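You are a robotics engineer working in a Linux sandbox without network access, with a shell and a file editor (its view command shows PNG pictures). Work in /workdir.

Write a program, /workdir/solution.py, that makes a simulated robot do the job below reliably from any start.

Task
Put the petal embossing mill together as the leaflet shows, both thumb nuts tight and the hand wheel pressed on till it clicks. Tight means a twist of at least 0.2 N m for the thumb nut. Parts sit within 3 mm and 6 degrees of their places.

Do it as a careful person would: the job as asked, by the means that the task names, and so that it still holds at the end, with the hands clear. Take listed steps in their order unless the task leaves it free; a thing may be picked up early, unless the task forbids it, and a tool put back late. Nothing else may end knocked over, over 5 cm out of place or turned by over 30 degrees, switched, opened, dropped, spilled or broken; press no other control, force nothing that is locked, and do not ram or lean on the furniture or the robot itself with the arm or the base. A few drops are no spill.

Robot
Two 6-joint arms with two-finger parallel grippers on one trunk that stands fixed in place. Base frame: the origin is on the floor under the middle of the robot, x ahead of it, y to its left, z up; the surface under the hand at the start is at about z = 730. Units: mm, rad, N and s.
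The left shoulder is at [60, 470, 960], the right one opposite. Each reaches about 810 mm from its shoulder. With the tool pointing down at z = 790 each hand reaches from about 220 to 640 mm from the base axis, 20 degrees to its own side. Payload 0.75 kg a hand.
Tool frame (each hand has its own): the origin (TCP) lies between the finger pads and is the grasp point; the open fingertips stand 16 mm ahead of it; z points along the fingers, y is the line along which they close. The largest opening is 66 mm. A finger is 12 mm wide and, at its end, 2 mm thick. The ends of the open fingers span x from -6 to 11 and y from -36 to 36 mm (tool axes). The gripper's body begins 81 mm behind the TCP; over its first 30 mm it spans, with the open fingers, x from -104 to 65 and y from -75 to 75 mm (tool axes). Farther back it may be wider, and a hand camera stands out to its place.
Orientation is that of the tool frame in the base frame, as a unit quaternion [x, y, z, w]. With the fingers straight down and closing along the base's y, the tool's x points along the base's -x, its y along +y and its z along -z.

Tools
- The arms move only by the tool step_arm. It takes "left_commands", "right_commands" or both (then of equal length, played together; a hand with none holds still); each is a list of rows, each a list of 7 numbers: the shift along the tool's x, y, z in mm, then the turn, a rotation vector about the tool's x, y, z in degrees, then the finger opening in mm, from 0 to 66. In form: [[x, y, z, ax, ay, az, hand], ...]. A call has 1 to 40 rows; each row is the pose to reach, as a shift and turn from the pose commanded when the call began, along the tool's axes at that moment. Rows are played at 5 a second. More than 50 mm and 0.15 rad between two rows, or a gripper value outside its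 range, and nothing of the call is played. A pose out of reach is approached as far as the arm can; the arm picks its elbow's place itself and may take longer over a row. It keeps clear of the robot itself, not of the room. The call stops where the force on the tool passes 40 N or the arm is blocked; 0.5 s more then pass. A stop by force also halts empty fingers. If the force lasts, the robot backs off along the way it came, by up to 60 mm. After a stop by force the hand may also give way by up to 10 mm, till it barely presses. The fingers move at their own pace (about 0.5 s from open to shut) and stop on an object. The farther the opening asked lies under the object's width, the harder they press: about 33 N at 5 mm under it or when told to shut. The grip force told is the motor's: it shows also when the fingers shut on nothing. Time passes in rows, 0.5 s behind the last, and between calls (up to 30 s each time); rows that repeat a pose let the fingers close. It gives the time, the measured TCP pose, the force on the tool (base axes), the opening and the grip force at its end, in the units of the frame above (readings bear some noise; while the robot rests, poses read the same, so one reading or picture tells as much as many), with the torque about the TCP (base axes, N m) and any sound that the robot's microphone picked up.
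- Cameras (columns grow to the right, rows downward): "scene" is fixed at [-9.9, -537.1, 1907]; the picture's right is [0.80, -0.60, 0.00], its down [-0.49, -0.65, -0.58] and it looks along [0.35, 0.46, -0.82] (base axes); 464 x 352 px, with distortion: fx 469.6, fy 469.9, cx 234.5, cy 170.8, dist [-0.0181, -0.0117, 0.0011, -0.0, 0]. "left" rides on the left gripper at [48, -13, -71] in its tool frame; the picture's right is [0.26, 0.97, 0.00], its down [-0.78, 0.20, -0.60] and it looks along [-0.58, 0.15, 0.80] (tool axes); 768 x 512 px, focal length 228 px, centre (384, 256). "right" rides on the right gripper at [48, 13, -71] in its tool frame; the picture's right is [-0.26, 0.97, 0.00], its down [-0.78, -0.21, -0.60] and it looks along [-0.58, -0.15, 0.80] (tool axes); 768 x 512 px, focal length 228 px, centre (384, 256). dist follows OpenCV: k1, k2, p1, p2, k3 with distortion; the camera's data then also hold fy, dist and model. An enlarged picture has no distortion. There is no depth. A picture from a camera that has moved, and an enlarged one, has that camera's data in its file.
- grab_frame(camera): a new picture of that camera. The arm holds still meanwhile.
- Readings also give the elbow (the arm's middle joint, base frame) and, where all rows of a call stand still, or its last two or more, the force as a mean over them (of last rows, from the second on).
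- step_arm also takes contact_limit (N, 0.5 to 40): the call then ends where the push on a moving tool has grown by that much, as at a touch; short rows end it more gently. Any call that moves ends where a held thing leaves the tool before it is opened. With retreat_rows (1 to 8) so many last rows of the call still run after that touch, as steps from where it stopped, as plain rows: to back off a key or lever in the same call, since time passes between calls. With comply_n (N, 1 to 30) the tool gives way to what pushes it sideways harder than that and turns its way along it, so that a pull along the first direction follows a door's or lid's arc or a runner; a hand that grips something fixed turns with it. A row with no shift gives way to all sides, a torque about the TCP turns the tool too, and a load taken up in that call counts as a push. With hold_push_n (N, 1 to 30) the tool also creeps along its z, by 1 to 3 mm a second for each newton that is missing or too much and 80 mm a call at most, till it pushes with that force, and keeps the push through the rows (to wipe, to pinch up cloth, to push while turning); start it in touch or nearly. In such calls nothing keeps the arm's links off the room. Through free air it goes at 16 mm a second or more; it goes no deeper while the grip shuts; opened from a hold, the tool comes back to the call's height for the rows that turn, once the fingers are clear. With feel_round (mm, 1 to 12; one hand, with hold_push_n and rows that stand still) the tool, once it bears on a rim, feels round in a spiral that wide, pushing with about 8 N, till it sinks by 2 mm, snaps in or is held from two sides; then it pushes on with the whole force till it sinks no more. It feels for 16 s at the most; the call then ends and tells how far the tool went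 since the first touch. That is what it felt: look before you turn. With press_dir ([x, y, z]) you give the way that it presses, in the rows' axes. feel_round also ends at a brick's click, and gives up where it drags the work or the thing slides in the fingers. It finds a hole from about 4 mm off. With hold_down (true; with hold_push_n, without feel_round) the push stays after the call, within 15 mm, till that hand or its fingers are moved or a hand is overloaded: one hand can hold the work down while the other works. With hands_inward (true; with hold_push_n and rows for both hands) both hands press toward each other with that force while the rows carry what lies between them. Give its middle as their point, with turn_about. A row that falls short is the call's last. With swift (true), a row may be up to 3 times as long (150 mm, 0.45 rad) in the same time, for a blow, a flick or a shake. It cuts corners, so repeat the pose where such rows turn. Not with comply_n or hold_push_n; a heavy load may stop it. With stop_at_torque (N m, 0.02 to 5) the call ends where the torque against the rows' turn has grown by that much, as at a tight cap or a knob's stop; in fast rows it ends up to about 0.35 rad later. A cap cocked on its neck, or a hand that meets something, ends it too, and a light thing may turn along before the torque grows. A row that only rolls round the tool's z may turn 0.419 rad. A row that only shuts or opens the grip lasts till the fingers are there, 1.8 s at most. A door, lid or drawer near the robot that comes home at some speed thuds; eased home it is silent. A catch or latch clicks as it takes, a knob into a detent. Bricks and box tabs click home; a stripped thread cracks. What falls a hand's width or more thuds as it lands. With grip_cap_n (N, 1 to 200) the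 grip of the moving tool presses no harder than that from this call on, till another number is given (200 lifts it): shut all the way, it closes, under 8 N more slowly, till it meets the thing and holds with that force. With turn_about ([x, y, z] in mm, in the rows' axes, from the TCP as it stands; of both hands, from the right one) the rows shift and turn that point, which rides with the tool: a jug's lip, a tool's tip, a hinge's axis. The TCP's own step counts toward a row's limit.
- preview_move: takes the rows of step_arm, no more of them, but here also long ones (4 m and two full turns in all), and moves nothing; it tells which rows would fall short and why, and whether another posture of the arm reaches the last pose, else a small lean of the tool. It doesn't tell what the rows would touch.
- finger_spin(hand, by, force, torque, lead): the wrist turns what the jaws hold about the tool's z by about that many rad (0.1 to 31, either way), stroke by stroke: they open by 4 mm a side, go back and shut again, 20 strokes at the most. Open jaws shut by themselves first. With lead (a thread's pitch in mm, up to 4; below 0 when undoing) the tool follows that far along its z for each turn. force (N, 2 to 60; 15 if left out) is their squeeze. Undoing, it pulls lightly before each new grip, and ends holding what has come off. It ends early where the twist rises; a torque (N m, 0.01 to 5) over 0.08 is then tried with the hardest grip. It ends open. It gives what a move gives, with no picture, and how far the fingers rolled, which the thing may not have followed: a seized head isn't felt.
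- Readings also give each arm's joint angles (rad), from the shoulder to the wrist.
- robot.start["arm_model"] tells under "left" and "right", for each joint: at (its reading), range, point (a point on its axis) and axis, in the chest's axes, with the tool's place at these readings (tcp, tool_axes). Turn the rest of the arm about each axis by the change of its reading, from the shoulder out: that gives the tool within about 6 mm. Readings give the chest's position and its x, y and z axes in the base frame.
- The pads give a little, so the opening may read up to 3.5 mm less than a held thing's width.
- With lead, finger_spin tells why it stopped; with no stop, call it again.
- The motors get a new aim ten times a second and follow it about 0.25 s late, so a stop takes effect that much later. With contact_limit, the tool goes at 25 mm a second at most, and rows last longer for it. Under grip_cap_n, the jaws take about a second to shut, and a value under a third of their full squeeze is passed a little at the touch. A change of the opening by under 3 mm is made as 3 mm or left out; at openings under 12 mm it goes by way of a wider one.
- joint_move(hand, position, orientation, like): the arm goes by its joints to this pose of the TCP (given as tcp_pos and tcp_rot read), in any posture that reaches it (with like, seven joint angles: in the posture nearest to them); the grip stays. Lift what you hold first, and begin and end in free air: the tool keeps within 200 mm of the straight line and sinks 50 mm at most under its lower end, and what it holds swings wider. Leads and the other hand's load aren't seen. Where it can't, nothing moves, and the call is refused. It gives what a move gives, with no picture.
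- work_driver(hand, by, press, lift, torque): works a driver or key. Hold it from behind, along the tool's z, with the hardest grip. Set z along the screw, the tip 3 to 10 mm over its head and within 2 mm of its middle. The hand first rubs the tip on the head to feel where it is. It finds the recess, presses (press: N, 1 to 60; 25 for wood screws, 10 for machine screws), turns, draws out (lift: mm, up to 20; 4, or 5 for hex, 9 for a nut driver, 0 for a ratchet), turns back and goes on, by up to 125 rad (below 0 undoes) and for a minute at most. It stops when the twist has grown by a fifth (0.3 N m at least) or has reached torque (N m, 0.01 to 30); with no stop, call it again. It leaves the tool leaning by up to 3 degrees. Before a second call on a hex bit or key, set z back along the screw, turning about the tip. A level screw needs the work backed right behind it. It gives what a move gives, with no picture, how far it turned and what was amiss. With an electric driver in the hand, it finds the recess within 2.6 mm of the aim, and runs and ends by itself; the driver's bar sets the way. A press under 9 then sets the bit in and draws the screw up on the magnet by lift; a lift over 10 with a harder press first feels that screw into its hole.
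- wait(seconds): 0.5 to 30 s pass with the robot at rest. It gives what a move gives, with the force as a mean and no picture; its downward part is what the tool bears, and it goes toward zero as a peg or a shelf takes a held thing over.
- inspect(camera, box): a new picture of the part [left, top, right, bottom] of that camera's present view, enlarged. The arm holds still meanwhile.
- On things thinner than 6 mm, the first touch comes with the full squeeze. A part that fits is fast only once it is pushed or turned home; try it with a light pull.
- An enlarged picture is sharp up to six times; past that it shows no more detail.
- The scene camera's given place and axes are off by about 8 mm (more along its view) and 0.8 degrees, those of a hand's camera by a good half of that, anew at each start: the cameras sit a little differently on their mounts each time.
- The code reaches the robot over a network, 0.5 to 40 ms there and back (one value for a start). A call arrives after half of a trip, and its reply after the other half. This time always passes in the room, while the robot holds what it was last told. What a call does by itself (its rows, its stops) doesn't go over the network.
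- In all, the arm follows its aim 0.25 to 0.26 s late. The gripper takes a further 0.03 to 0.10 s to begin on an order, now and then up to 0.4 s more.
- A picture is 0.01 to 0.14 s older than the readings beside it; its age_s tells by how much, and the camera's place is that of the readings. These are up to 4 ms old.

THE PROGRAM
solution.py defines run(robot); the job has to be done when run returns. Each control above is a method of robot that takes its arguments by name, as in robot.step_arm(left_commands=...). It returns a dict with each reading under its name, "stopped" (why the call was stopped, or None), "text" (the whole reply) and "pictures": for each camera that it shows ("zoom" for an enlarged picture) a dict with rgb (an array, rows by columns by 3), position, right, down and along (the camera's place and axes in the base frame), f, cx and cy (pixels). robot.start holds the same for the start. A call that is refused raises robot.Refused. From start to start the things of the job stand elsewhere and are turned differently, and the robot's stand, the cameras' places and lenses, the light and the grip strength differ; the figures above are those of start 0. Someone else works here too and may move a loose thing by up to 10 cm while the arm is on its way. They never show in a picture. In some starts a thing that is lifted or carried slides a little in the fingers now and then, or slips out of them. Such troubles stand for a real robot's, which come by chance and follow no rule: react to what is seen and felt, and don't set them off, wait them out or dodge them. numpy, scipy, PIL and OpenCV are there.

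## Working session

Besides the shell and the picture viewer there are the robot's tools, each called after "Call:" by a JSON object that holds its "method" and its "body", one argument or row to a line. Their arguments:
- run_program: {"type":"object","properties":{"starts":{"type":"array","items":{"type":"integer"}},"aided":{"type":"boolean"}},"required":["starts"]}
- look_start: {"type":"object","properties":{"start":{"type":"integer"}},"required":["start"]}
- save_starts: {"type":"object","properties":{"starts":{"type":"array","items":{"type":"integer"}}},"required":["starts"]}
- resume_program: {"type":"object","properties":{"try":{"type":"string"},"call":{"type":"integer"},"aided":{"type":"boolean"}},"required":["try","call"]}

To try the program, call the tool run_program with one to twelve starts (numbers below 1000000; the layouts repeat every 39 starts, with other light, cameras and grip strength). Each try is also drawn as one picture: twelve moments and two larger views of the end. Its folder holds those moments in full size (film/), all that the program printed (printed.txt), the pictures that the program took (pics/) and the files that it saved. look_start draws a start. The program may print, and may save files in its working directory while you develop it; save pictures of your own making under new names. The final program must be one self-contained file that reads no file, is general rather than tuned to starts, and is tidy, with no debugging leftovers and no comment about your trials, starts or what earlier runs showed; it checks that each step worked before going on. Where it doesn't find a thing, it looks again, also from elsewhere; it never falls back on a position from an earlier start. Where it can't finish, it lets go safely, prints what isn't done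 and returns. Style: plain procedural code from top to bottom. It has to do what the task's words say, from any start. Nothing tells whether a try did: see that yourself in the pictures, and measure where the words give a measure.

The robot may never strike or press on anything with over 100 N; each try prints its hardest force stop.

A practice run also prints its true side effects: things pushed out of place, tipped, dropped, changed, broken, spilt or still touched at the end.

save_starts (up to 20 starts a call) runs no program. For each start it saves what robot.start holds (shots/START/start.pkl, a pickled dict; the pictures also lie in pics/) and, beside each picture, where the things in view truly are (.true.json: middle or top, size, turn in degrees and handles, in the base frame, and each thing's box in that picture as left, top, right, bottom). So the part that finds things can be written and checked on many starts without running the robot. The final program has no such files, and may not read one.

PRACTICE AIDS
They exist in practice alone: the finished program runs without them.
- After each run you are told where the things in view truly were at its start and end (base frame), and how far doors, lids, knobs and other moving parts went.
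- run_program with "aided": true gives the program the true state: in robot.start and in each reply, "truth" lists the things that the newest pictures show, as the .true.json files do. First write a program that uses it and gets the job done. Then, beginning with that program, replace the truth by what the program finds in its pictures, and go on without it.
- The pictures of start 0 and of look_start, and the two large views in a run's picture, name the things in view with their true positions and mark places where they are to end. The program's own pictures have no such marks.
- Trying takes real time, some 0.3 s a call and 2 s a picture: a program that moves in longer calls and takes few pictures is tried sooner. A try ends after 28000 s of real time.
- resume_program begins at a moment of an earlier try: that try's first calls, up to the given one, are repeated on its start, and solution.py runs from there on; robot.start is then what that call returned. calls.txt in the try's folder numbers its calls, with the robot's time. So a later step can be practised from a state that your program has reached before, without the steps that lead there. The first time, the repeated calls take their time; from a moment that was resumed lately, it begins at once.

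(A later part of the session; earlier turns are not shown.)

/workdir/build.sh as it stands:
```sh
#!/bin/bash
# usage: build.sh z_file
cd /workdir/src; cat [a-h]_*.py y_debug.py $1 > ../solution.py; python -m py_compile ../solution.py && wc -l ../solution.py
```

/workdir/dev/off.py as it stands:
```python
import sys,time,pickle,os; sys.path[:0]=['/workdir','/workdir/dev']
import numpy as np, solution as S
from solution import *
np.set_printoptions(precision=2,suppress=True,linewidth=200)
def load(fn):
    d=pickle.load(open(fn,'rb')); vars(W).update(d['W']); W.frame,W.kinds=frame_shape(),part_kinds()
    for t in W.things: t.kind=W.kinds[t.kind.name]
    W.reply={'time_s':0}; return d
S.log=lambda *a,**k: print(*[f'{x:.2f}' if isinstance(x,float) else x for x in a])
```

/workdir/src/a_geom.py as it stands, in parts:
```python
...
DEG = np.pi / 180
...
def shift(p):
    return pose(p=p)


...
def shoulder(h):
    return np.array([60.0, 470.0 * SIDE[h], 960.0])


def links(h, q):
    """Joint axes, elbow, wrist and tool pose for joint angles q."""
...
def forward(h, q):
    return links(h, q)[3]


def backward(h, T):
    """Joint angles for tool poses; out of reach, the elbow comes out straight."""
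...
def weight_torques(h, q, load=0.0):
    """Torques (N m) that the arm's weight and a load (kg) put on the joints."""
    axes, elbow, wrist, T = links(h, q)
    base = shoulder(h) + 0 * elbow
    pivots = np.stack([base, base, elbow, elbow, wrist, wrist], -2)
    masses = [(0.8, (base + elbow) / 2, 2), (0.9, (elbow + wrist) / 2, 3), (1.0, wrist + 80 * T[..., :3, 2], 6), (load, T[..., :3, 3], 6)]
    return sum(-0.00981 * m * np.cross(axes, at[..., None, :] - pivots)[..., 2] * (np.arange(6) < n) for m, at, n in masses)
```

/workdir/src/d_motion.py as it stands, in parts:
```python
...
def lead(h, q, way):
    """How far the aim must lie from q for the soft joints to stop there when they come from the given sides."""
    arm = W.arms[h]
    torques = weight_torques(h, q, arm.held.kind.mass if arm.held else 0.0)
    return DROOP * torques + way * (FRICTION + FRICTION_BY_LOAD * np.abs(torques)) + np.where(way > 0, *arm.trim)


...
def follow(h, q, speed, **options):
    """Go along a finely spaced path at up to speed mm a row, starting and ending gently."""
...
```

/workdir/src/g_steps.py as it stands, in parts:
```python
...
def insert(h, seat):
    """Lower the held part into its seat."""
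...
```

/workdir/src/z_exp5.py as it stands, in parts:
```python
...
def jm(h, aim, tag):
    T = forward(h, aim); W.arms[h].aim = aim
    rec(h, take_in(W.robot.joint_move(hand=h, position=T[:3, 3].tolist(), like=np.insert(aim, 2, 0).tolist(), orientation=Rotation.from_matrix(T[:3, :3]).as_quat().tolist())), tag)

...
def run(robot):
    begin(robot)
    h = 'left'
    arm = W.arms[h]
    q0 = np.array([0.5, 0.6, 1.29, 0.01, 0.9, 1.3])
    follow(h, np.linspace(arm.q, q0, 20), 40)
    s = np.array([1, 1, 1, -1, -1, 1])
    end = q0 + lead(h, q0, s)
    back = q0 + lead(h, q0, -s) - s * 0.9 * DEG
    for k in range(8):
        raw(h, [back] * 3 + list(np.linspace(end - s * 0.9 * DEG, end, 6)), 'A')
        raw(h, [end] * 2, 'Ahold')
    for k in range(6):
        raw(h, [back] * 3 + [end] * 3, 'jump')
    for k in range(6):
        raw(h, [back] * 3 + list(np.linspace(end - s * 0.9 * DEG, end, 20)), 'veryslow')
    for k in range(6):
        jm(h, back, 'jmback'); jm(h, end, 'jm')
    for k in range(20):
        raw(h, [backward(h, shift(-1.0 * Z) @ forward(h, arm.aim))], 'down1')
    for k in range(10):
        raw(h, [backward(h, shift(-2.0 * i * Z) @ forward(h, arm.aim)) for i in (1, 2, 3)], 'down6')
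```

```bash
cd /tmp && cat > /tmp/a.py <<'EOF'
import sys; sys.path.insert(0,"/workdir/dev")
from off import *
D=pickle.load(open('/workdir/runs/011_start9/data.pkl','rb'))
h='left'
E=[];TT=[]
for d in D:
    axes,e,w,T=links(h,d['q']); piv=np.array([shoulder(h)]*2+[e]*2+[w]*2)
    tau=np.cross(axes,T[:3,3]-piv)@d['f']/1000+axes@d['m']
    E.append((d['aim']-d['q'])/DEG); TT.append(tau)
    if d['tag']!='jmback' and len(E)%1==0: print(d['tag'][:6].ljust(6),E[-1],tau,(forward(h,d['aim'])[:3,3]-d['p']).round(1))
E,TT=np.array(E),np.array(TT)
plots=__import__('mont').plots
plots([(f'j{j}',[(E[:,j],TT[:,j],0)]) for j in range(6)],'/tmp/p.png')
print(D[1]['text'])
EOF
python /tmp/a.py | sed 's/  */ /g'
```

```text
A [ 0.19 -0.59 0.59 -0.26 -0.43 0.13] [-0.06 -3.14 -3.03 0.09 -1.02 0.05] [-1.1 -0.8 2.6]
Ahold [ 0.19 -0.61 0.57 -0.26 -0.44 0.13] [-0.49 -3.04 -2.9 -0.11 -0.97 -0.02] [-0.9 -0.9 3. ]
A [ 0.06 -0.12 -0.57 -0.15 0.49 -0.1 ] [-0.14 -2.62 -2.85 0.05 -1.06 0.04] [ 1.2 -0.9 4.2]
Ahold [ 0.06 -0.18 -0.6 -0.15 0.49 -0.1 ] [-0.31 -2.94 -3.15 -0. -1.18 0.06] [ 1.4 -1. 4.7]
A [ 0.15 -0.44 0.22 -0.15 -0.33 0.42] [-0.49 -3.09 -3.04 -0.06 -1.04 0.03] [ 0.3 -1.3 3.3]
Ahold [ 0.16 -0.45 0.15 -0.15 -0.22 0.42] [-0.22 -2.71 -2.71 0.02 -0.91 0.01] [ 0.3 -1.4 3.7]
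A [ 0.18 -0.41 0.25 -0.26 -0.09 0.13] [-0.31 -3. -2.69 -0.13 -0.8 -0.05] [-0.7 -0.9 2.5]
Ahold [ 0.18 -0.52 0.23 -0.26 -0.09 0.13] [-0.16 -3.05 -2.51 -0.07 -0.64 -0. ] [-0.6 -0.9 3.9]
A [ 0.15 -0.21 -0.15 -0.16 -0.08 0.19] [ 0.12 -3.81 -3.73 -0.04 -1.39 -0.07] [ 0.7 -1.5 3.1]
Ahold [ 0.16 -0.25 -0.16 -0.15 -0.07 0.3 ] [-0.25 -1.99 -1.39 -0.07 -0.36 0.02] [ 0.6 -1.6 3.6]
A [ 0.25 -0.48 0.25 -0.39 -0.2 0.53] [-0.12 -3.18 -3.29 0.04 -1.21 0.02] [-0.5 -1.3 3.4]
Ahold [ 0.21 -0.49 0.2 -0.37 -0.19 0.53] [-0.62 -3.1 -2.97 -0.07 -1. 0.03] [-0.3 -1.3 3.8]
A [ 0.3 -0.51 -0.21 -0.49 -0.19 0.53] [-0.67 0.44 3.06 -0.18 1.98 0.01] [ 1.3 -2.6 6.6]
Ahold [ 0.18 -0.52 -0.23 -0.37 -0.2 0.3 ] [-0.01 -0.73 1.2 0.06 1.24 0.02] [ 1.8 -2. 6.8]
A [ 0.08 -0.39 -0.13 -0.14 0.09 0.13] [-0.31 -3.17 -3.26 -0.11 -1.19 0. ] [ 0.7 -0.9 4.3]
Ahold [ 0.09 -0.44 -0.16 -0.14 0.08 0.13] [ 0.22 -2.43 -1.28 0.12 -0.15 0.03] [ 0.8 -1.2 5.3]
jump [ 0.29 0.07 -1.02 -0.49 0.6 0.7 ] [-0.16 -3.24 -3.24 0.1 -1.13 0.08] [ 2. -2.9 4.8]
jump [ 0.48 -0.1 -0.62 -0.54 0.09 0.82] [-0.14 -2.94 -2.56 0.03 -0.74 0.03] [ 1. -4.5 4.6]
jump [ 0.46 -0.4 -0.05 -0.38 -0.1 0.7 ] [-0.42 -2.9 -2.35 -0.04 -0.69 0.03] [-0.5 -3.9 4.2]
jump [ 0.2 -0.61 0.48 0.03 -0.48 0.19] [-0.5 -2.66 -2.29 -0.08 -0.66 -0. ] [-1. -2. 3.6]
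jump [ 0.21 -0.88 0.89 -0.48 -0.48 0.42] [-0.55 -2.71 -2.81 -0.1 -1. 0.01] [-1.9 -0.1 3.7]
jump [ 0.32 -0.27 -0.02 -0.48 -0.2 0.59] [-0.41 -2.4 -2.13 -0.01 -0.6 0.04] [ 0.1 -2.4 2.8]
verysl [ 0.08 -0.52 -0.24 -0.08 -0.1 -0.1 ] [-0.41 -0.27 1.89 -0.06 1.32 0.02] [ 1.8 -1.8 6.8]
verysl [ 0.11 -0.39 -0.31 -0.25 -0.09 0.19] [-0.63 -1.06 0.87 -0.13 1.02 0.02] [ 1.9 -1.8 5.7]
verysl [ 0.07 -0.25 -0.26 0.03 0.29 0.13] [-0.35 -2.38 -1.89 -0.05 -0.7 0.02] [ 0.5 -1.2 3.8]
verysl [ 0.04 -0.38 -0.01 0.13 -0.02 -0.27] [-0.46 -2.17 -1.98 -0.07 -0.57 0.03] [ 0.3 -0.9 3.6]
verysl [ 0.19 -0.29 -0.13 -0.26 -0.02 0.3 ] [-0.52 -1.81 -1.06 -0.1 -0.17 -0.03] [ 0.5 -1.7 3.5]
verysl [ 0.15 -0.4 -0.04 -0.16 0.08 0.19] [-0.04 -3.07 -2.94 0.06 -0.97 0.03] [ 0.2 -1.2 3.9]
jm [ 0.2 -0.32 0.07 -0.49 -0.09 0.42] [-0.3 -3.39 -3.25 0.01 -1.09 0.03] [ 0.1 -0.9 2.8]
jm [ 0.2 -0.38 0.09 -0.26 -0.09 0.42] [-0.56 -2.75 -2.86 -0.08 -1.01 0.01] [-0.1 -1.5 3.1]
jm [ 0.05 -0.31 0.2 0.02 -0.42 0.13] [-0.27 -3.07 -2.9 0. -0.92 0.03] [ 0.5 -0.9 2.3]
jm [ 0.2 -0.29 -0.05 -0.37 0.07 0.3 ] [ 0.01 -3.29 -2.96 0.08 -0.92 0.03] [ 0.1 -1.3 2.9]
jm [ 0.27 -0.35 0.15 -0.55 -0.22 0.53] [-0.39 -2.62 -2.62 -0.05 -0.9 0. ] [ 0.1 -1.3 2.8]
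jm [ 0.19 -0.42 0.35 -0.37 -0.5 0.3 ] [-0.51 -2.91 -2.79 -0.11 -0.93 -0.01] [ 0.2 -1.2 2.4]
down1 [ 0.08 -0.53 0.29 -0.26 -0.46 0.19] [ 0.06 -2.83 -2.22 0.09 -0.5 0.01] [ 0.6 -0.6 3.9]
down1 [ 0.08 -0.48 0.36 -0.26 -0.61 0.18] [ 0.03 -2.23 -1.88 0.09 -0.46 0.02] [ 0.8 -0.6 3.2]
down1 [ 0.07 -0.62 0.44 -0.14 -0.66 0.18] [-0.32 -1.99 -0.9 -0. 0.22 0.05] [ 0.8 -0.8 4.1]
down1 [ 0.06 -0.58 0.51 -0.14 -0.69 0.18] [-0.19 -2.43 -1.9 0.03 -0.41 0.04] [ 0.5 -0.6 3.4]
down1 [ 0.04 -0.51 0.35 -0.15 -0.45 0.18] [-0.24 -3.09 -2.91 0.01 -0.94 0.02] [ 0.6 -0.3 3.4]
down1 [ 0.04 -0.47 0.42 -0.15 -0.6 0.18] [-0.15 -3.25 -2.86 0.01 -0.88 0. ] [ 0.7 -0.3 2.8]
down1 [ 0.04 -0.43 0.43 -0.15 -0.66 0.12] [-0.31 -2.81 -2.6 -0.03 -0.8 0. ] [ 0.6 -0.2 2.4]
down1 [ 0.05 -0.46 0.5 -0.14 -0.71 0.12] [-0.49 -3.41 -2.8 -0.08 -0.76 0.05] [ 0.5 -0.3 2.3]
down1 [ 0.02 -0.52 0.52 -0.15 -0.57 0.12] [-0.24 -3.39 -3.2 0.03 -1.07 0.02] [0.2 0.2 2.6]
down1 [ 0.04 -0.57 0.6 -0.14 -0.71 0.12] [-0.4 -2.65 -2.43 -0.08 -0.74 -0.01] [0.2 0. 2.8]
down1 [ 0.04 -0.57 0.53 -0.14 -0.54 0.11] [-0.64 -3.48 -3.07 -0.12 -0.93 0.03] [ 0.2 -0.1 3.1]
down1 [ 0.03 -0.68 0.55 -0.14 -0.48 0.11] [ 0.1 -2.93 -2.55 0.16 -0.74 0.08] [-0.1 0.2 3.8]
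down1 [ 0.03 -0.65 0.58 -0.14 -0.54 0.11] [ 0.1 -3.25 -3.09 0.12 -1.05 0.04] [0.1 0.2 3.6]
down1 [ 0.03 -0.73 0.56 -0.14 -0.5 0.11] [-0.47 -3.31 -2.99 -0.03 -0.94 0.05] [0.1 0.2 4.4]
down1 [ 0.02 -0.68 0.62 -0.14 -0.65 0.11] [-0.07 -3.06 -2.92 0.07 -0.94 0.04] [0.2 0.2 3.7]
down1 [-0.07 -0.7 0.69 -0.14 -0.69 -0.01] [-0.35 -2.85 -2.42 0.01 -0.66 0.04] [0.6 0.9 3.5]
down1 [-0.06 -0.62 0.61 -0.13 -0.6 -0.01] [ 0.02 -3.61 -3.51 0.06 -1.23 0.01] [0.5 0.9 3.1]
down1 [-0.08 -0.63 0.57 -0.14 -0.57 -0.01] [-0.51 -3.63 -3.52 -0.03 -1.2 0.08] [0.7 1. 3.3]
down1 [-0.07 -0.61 0.6 -0.13 -0.62 -0.01] [-0.23 -2.86 -2.61 -0.01 -0.8 0.04] [0.7 0.8 3.2]
down1 [-0.06 -0.58 0.62 -0.13 -0.75 -0.01] [-0.47 -2.56 -2.29 -0.1 -0.68 0.01] [0.8 0.7 2.6]
down6 [-0.07 -0.56 0.63 -0.13 -0.66 -0.02] [ 0.53 -2.98 -2.88 0.13 -0.96 -0.01] [0.7 0.8 2.3]
down6 [-0.06 -0.32 0.25 -0.12 -0.47 -0.03] [ 0.37 -3.29 -2.89 0.11 -0.88 -0. ] [1.3 0.3 2.3]
down6 [-0.06 -0.36 0.37 -0.11 -0.6 -0.04] [ 0.27 -3.59 -3.2 0.14 -1. 0.06] [1. 0.5 2. ]
down6 [-0.05 -0.52 0.48 -0.1 -0.77 0.06] [ 0.45 -1.74 -0.99 0.14 0.01 0.03] [1.4 0. 3.3]
down6 [-0.06 -0.42 0.51 -0.1 -0.65 0.05] [ 0.32 -3.66 -3.36 0.09 -1.1 0.01] [0.7 0.6 1.7]
down6 [-0.07 -0.36 0.55 -0.09 -0.81 0.04] [-0.27 -2.55 -2.58 0.02 -0.89 0.07] [1.1 0.5 1.2]
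down6 [-0.05 -0.46 0.73 -0.08 -0.9 0.09] [ 0.45 -3.28 -3.09 0.08 -1. -0.04] [0.3 0.6 1.2]
down6 [-0.01 -0.35 0.52 -0.06 -0.78 0.08] [ 0.74 -2.97 -2.88 0.15 -0.96 -0.02] [ 0.6 -0.2 1.4]
down6 [-0.01 -0.23 0.35 -0.17 -0.64 0.07] [-0.35 -3.27 -3.37 -0.09 -1.2 -0.01] [ 0.9 -0.2 0.8]
down6 [-0.02 -0.28 0.32 -0.16 -0.61 0.06] [ 0.4 -3.63 -3.06 0.06 -0.93 -0.03] [ 1.2 -0.2 1.6]
time_s: 9.7
left_tcp_pos: [563.5, 193.6, 890.9]
left_tcp_rot: [-0.388, 0.905, -0.14, 0.105]
left_ft_force: [4.6, -1.5, 5.2]
left_mean force: [4.46, -1.45, 5.11]
left_wrist_torque: [0.11, 0.26, -0.03]
left_opening: 66.0
left_finger_force: 0.1
left_joint angles: [0.499, 0.609, 0.0, 1.279, 0.012, 0.901, 1.3]
left_elbow: [253.9, 365.0, 1172.0]
right_tcp_pos: [287.2, -36.4, 1057.8]
right_tcp_rot: [-0.001, 1.0, -0.005, -0.003]
right_ft_force: [-1.1, -0.5, -0.7]
right_mean force: [0.01, -0.84, -0.81]
right_wrist_torque: [0.05, 0.02, 0.01]
right_opening: 66.0
right_finger_force: 0.0
right_joint angles: [1.087, 0.513, 0.0, 0.838, 0.002, 1.801, 1.086]
right_elbow: [152.0, -294.0, 1192.1]
left joints allow a turn about the tool's z of: [4.363, -1.745]
chest position: [0.1, -0.0, 959.9]
chest axes: [[1.0, 0.0, 0.0], [0.0, 1.0, 0.0], [0.0, 0.0, 1.0]]
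```

```bash
cd /workdir && python - <<'EOF'
s=open('src/z_exp5.py').read()
s=s[:s.index("    q0 = np.array([0.5")]+'''    q0 = np.array([0.5, 0.6, 1.29, 0.01, 0.9, 1.3]) if robot.start['right_tcp_pos'][2] > 1040 else np.array([0.7, 0.15, 2.1, 0.5, 0.7, -1.0])
    follow(h, np.linspace(arm.q, q0, 20), 40)
    s = np.array([1, 1, 1, -1, -1, 1])
    rng = np.random.default_rng(1)
    mid = q0 + (lead(h, q0, s) + lead(h, q0, -s)) / 2
    F = np.array([0.3, 1.2, 0.7, 0.5, 0.7, 0.3]) * DEG
    jm(h, mid - 2.5 * F * s, 'init')
    for k in list(range(-10, 13)) + list(range(11, -13, -1)):
        jm(h, mid + k / 6 * F * s, 'ramp')
    for k in range(8):
        c = mid + rng.normal(0, 0.25 * DEG, 6)
        jm(h, c - s * (F + 0.8 * DEG), 'jmback'); jm(h, c + s * F, 'jm')
    for k in range(8):
        jm(h, backward(h, shift(-2.0 * Z) @ forward(h, arm.aim)), 'down2')
    for k in range(8):
        jm(h, backward(h, shift(-6.0 * Z) @ forward(h, arm.aim)), 'down6')
'''
open('src/z_exp6.py','w').write(s)
EOF
./build.sh z_exp6.py
```

```text
1678 ../solution.py
```

Call:
{"method": "run_program", "body": {
  "starts": [9,0]
}}

```text
start 9: the program ran to its end; ended at 65 s after 83 calls; force stops 0; side effects: none; picture: runs/012_start9/film.png
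truly, at the start (base frame, mm): rubber roller middle [340.0, 310.0, 763.0], turned 133.0 degrees; brass vein roller middle [340.0, -260.0, 763.0], turned 179.0 degrees; bearing block middle [278.0, 31.0, 755.0], turned 55.0 degrees; pressure block middle [586.0, 162.0, 747.0], turned -1.0 degrees; bearing block middle [490.0, 185.0, 755.0], turned -168.0 degrees; pressure block middle [347.0, 54.0, 747.0], turned 105.0 degrees; bridge plate middle [520.0, 300.0, 753.0], turned -90.0 degrees; feed table middle [542.0, -126.0, 761.0], turned 126.0 degrees; thumb nut middle [293.0, 191.0, 746.0], turned 139.0 degrees; thumb nut middle [575.0, -238.0, 746.0], turned -167.0 degrees; hand wheel middle [500.0, -306.0, 773.0], turned 90.0 degrees; mill frame middle [446.0, 30.0, 806.0], turned -90.0 degrees; purple craft board middle [430.0, 30.0, 751.0], turned -90.0 degrees
truly, at the end (base frame, mm): rubber roller middle [340.0, 310.0, 763.0], turned 133.0 degrees; brass vein roller middle [340.0, -260.0, 763.0], turned 179.0 degrees; bearing block middle [278.0, 31.0, 755.0], turned 55.0 degrees; pressure block middle [586.0, 162.0, 747.0], turned -1.0 degrees; bearing block middle [490.0, 185.0, 755.0], turned -168.0 degrees; pressure block middle [347.0, 54.0, 747.0], turned 105.0 degrees; bridge plate middle [520.0, 300.0, 753.0], turned -90.0 degrees; feed table middle [542.0, -126.0, 761.0], turned 126.0 degrees; thumb nut middle [293.0, 191.0, 746.0], turned 139.0 degrees; thumb nut middle [575.0, -238.0, 746.0], turned -167.0 degrees; hand wheel middle [500.0, -306.0, 773.0], turned 90.0 degrees; mill frame middle [446.0, 30.0, 806.0], turned -90.0 degrees; purple craft board middle [430.0, 30.0, 751.0], turned -90.0 degrees; embossing mill leaflet middle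 [748.0, -54.0, 863.0], turned -88.0 degrees

start 0: the program ran to its end; ended at 68 s after 83 calls; force stops 0; side effects: none; picture: runs/012_start0/film.png
truly, at the start (base frame, mm): rubber roller middle [440.0, 310.0, 763.0], turned 104.0 degrees; brass vein roller middle [440.0, -260.0, 763.0], turned -170.0 degrees; bearing block middle [331.0, 202.0, 739.0], turned -74.0 degrees; pressure block middle [541.0, 391.0, 747.0], turned -86.0 degrees; bearing block middle [381.0, -34.0, 755.0], turned 42.0 degrees; pressure block middle [642.0, -72.0, 747.0], turned 106.0 degrees; bridge plate middle [620.0, 300.0, 753.0], turned -90.0 degrees; feed table middle [394.0, 43.0, 761.0], turned -158.0 degrees; thumb nut middle [521.0, 307.0, 746.0], turned 137.0 degrees; thumb nut middle [371.0, -276.0, 746.0], turned -31.0 degrees; hand wheel middle [600.0, -306.0, 773.0], turned 90.0 degrees; mill frame middle [546.0, 30.0, 806.0], turned -90.0 degrees; purple craft board middle [530.0, 30.0, 751.0], turned -90.0 degrees
truly, at the end (base frame, mm): rubber roller middle [440.0, 310.0, 763.0], turned 104.0 degrees; brass vein roller middle [440.0, -260.0, 763.0], turned -170.0 degrees; bearing block middle [331.0, 202.0, 739.0], turned -74.0 degrees; pressure block middle [541.0, 391.0, 747.0], turned -86.0 degrees; bearing block middle [381.0, -34.0, 755.0], turned 42.0 degrees; pressure block middle [642.0, -72.0, 747.0], turned 106.0 degrees; bridge plate middle [620.0, 300.0, 753.0], turned -90.0 degrees; feed table middle [394.0, 43.0, 761.0], turned -158.0 degrees; thumb nut middle [521.0, 307.0, 746.0], turned 137.0 degrees; thumb nut middle [371.0, -276.0, 746.0], turned -31.0 degrees; hand wheel middle [600.0, -306.0, 773.0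], turned 90.0 degrees; purple craft board middle [530.0, 30.0, 751.0], turned -90.0 degrees; mill frame middle [546.0, 30.0, 806.0], turned -90.0 degrees
```

```bash
cd /tmp && cat > /tmp/a.py <<'EOF'
import sys; sys.path.insert(0,"/workdir/dev")
from off import *
from mont import *
h='left'; P=[]
for run in ('012_start9','012_start0'):
    D=pickle.load(open(f'/workdir/runs/{run}/data.pkl','rb'))
    print(run, D[0]['q'], weight_torques(h,D[0]['q']), np.diff([d['t'] for d in D])[[5,50,51,-1]])
    for d in D:
        if d['tag'] not in('jmback','ramp'): print(d['tag'][:6].ljust(6),(d['aim']-d['q'])/DEG,(forward(h,d['aim'])[:3,3]-d['p']).round(1),d['f'])
    r=[d for d in D if d['tag']=='ramp']
    P+=[(f'{run} j{j}',[([(x['aim'][j]-r[10]['aim'][j])/DEG for x in r],[(x['q'][j]-r[10]['aim'][j])/DEG for x in r])]) for j in range(6)]
plots(P,'/tmp/p.png',4,360,260)
EOF
python /tmp/a.py | sed 's/  */ /g'
```

```text
012_start9 [0.49 0.57 1.26 0.03 0.93 1.29] [ 0. 9.21 4.4 -0.02 0.29 0. ] [0.8 0.8 0.8 0.7]
init [-0.21 -2.83 -0.53 0.21 -0.19 -0.06] [ 4.9 -0.7 32.2] [-3.2 0.4 -7.2]
jm [ 0.13 -0.34 0.21 -0.09 -0.23 0.18] [-0.1 -1. 2.3] [ 4.4 -1.9 5.2]
jm [ 0.12 -0.3 0.12 -0.13 -0.23 0.04] [ 0.3 -1.2 2.3] [ 4.3 -2.2 5.4]
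jm [ 0.17 -0.48 0.41 -0.18 -0.52 0.11] [ 0.2 -1.4 2.7] [ 4.8 -1.8 4.4]
jm [ 0.18 -0.33 0.21 -0.28 -0.4 0.21] [ 0.1 -1.3 2.4] [ 5.2 -1.7 5.4]
jm [ 0.09 -0.42 0.27 -0.2 -0.29 0.13] [ 0.1 -0.6 2.7] [ 5.2 -2.3 5. ]
jm [ 0.2 -0.48 0.38 -0.33 -0.45 0.06] [-0.3 -1.1 2.8] [ 4.7 -2.3 5.2]
jm [ 0.13 -0.32 0.1 -0.18 -0.24 0.01] [ 0.3 -1.2 2.5] [ 4.4 -1.7 4.3]
jm [ 0.15 -0.35 0.18 -0.29 -0.33 0.06] [ 0.3 -1.2 2.7] [ 5. -2.5 4.4]
down2 [ 0.13 -0.45 0.19 -0.18 -0.23 0.06] [ 0. -1.1 3.5] [ 4.2 -2.3 4.7]
down2 [ 0.13 -0.38 0.07 -0.18 -0.14 0.06] [ 0.4 -1.2 3.2] [ 3.2 -1. 5.2]
down2 [ 0.13 -0.36 0.1 -0.18 -0.14 0.06] [ 0.1 -1.1 3.1] [ 4.5 -1.9 6. ]
down2 [ 0.12 -0.35 0.03 -0.18 -0.21 0.06] [ 0.7 -1.3 3.5] [ 2.4 -0.8 4.6]
down2 [ 0.1 -0.39 0.14 -0.19 -0.23 0.06] [ 0.5 -0.9 3. ] [ 5.1 -2.3 5.1]
down2 [ 0.12 -0.45 0.19 -0.18 -0.22 0.05] [ 0. -0.9 3.5] [ 4.1 -3. 5.5]
down2 [ 0.12 -0.34 0.02 -0.18 -0.18 0.05] [ 0.6 -1.2 3.5] [ 4.9 -1.3 4.6]
down2 [ 0.1 -0.34 -0.01 -0.19 -0.07 0.05] [ 0.7 -0.9 3.2] [ 5.5 -2. 6.2]
down6 [ 0.1 -0.42 0.19 -0.18 -0.27 0.05] [ 0.5 -0.9 3.3] [ 4.4 -1.5 5.6]
down6 [ 0.09 -0.4 0.27 -0.18 -0.27 0.05] [ 0.2 -0.6 2.8] [ 4.5 -2. 5.3]
down6 [ 0.09 -0.39 0.17 -0.18 -0.2 0.05] [ 0.4 -0.7 3.1] [ 5.7 -2. 4.1]
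down6 [ 0.07 -0.4 0.23 -0.17 -0.24 0.04] [ 0.3 -0.5 2.8] [ 4.2 -1.6 4.5]
down6 [ 0.06 -0.46 0.22 -0.17 -0.26 0.04] [ 0.5 -0.5 3.5] [ 4.2 -2.7 5.8]
down6 [ 0.07 -0.41 0.14 -0.17 -0.16 0.04] [ 0.6 -0.7 3.2] [ 4.3 -2.4 5.1]
down6 [ 0.07 -0.42 0.2 -0.17 -0.18 0.04] [ 0.5 -0.7 3. ] [ 4.7 -2.9 5.8]
down6 [ 0.05 -0.36 0.17 -0.17 -0.28 0.04] [ 0.8 -0.5 3. ] [ 4.2 -3.6 4.5]
012_start0 [ 0.69 0.12 2.07 0.52 0.74 -1.01] [ 0. 5.83 3.68 -0.21 0.11 0. ] [0.7 0.8 0.8 0.7]
init [-0.05 -2.11 -0.44 0.32 -0.29 0.05] [ 4.7 -3.8 17.2] [-0.8 -0.2 -7.5]
jm [ 0.27 -0.14 0.28 -0.15 -0.52 0.3 ] [-0.7 -0.6 -0.4] [ 3.1 -0.6 4.2]
jm [ 0.27 -0.19 0.42 0.13 -0.73 0.15] [-0.9 -0.7 -0.4] [ 2.3 -0.9 4.8]
jm [ 0.2 -0.17 0.3 0.19 -0.5 0.23] [-0.7 -0.6 -0.2] [ 2.8 -1.1 4.7]
jm [ 0.32 -0.12 0.18 -0.24 -0.32 0.38] [-0.9 -0.8 -0.2] [ 2. -1. 4.4]
jm [ 0.23 -0.11 0.19 -0.06 -0.39 0.07] [-0.6 -0.6 -0.2] [ 2.7 -0.1 4.1]
jm [ 0.29 -0.15 0.29 -0.13 -0.46 0.29] [-1. -0.4 -0.4] [ 2.1 -0.5 4.9]
jm [ 0.09 0.07 -0.02 -0.02 0.05 0.01] [-0.5 -0.6 -0.5] [ 3.3 -1.4 4. ]
jm [ 0.17 0.01 0.19 0.08 -0.33 0.06] [-0.7 -0.5 -0.8] [ 2. -0.8 4.8]
down2 [ 0.07 -0.12 0.11 0.4 -0.15 -0.28] [-0.4 -0.8 0.5] [ 2.1 -0.9 5.6]
down2 [ 0.08 -0.08 0.12 0.41 -0.21 -0.4 ] [-0.3 -1. 0.4] [ 1.6 -1.5 5.7]
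down2 [ 0. -0.12 0.07 0.47 -0.24 -0.41] [ 0.3 -1.1 0.8] [0.2 0.1 5.6]
down2 [-0.01 -0.06 0.14 0.48 -0.24 -0.36] [ 0.1 -0.8 0.2] [ 2.4 -0.7 6.2]
down2 [ 0.01 -0.18 0.09 0.43 -0.17 -0.38] [ 0.2 -1.2 1. ] [1.2 0. 5.3]
down2 [-0.01 -0.13 0.14 0.43 -0.2 -0.51] [-0. -0.6 0.4] [2.1 0.2 4.9]
down2 [ 0. -0.17 0.21 0.4 -0.14 -0.48] [-0.5 -0.4 0.4] [ 3.7 -0.3 4.7]
down2 [ 0.01 -0.08 0.06 0.37 -0.16 -0.45] [ 0.1 -0.8 0.6] [ 3.6 -1.4 5.8]
down6 [ 0.01 -0.19 0.23 0.47 -0.22 -0.39] [-0.5 -0.5 0.7] [ 3.1 -1.3 5.4]
down6 [-0.01 -0.15 0.12 0.37 -0.1 -0.43] [-0.1 -0.5 0.7] [ 2.4 -0.8 5.3]
down6 [-0. -0.11 0.07 0.34 -0.14 -0.34] [ 0.4 -0.8 0.7] [ 2.6 -0.6 5.7]
down6 [ 0. -0.2 0.24 0.39 -0.2 -0.47] [-0.4 -0.1 0.7] [ 2.1 -0.4 5.5]
down6 [ 0.01 -0.2 0.17 0.34 -0.2 -0.26] [-0. -0.4 0.7] [ 3.5 -2. 5.9]
down6 [-0.01 -0.09 0.04 0.39 -0.13 -0.26] [ 0.4 -0.6 0.6] [ 2.9 -1.2 6.2]
down6 [ 0.01 -0.19 0.18 0.34 -0.2 -0.21] [-0.1 -0.2 0.9] [ 2.6 -1.4 5.1]
down6 [ 0.02 -0. 0.08 0.5 -0.26 -0.44] [ 0.2 -0.7 -0.1] [ 2.8 -1.1 4.9]
```

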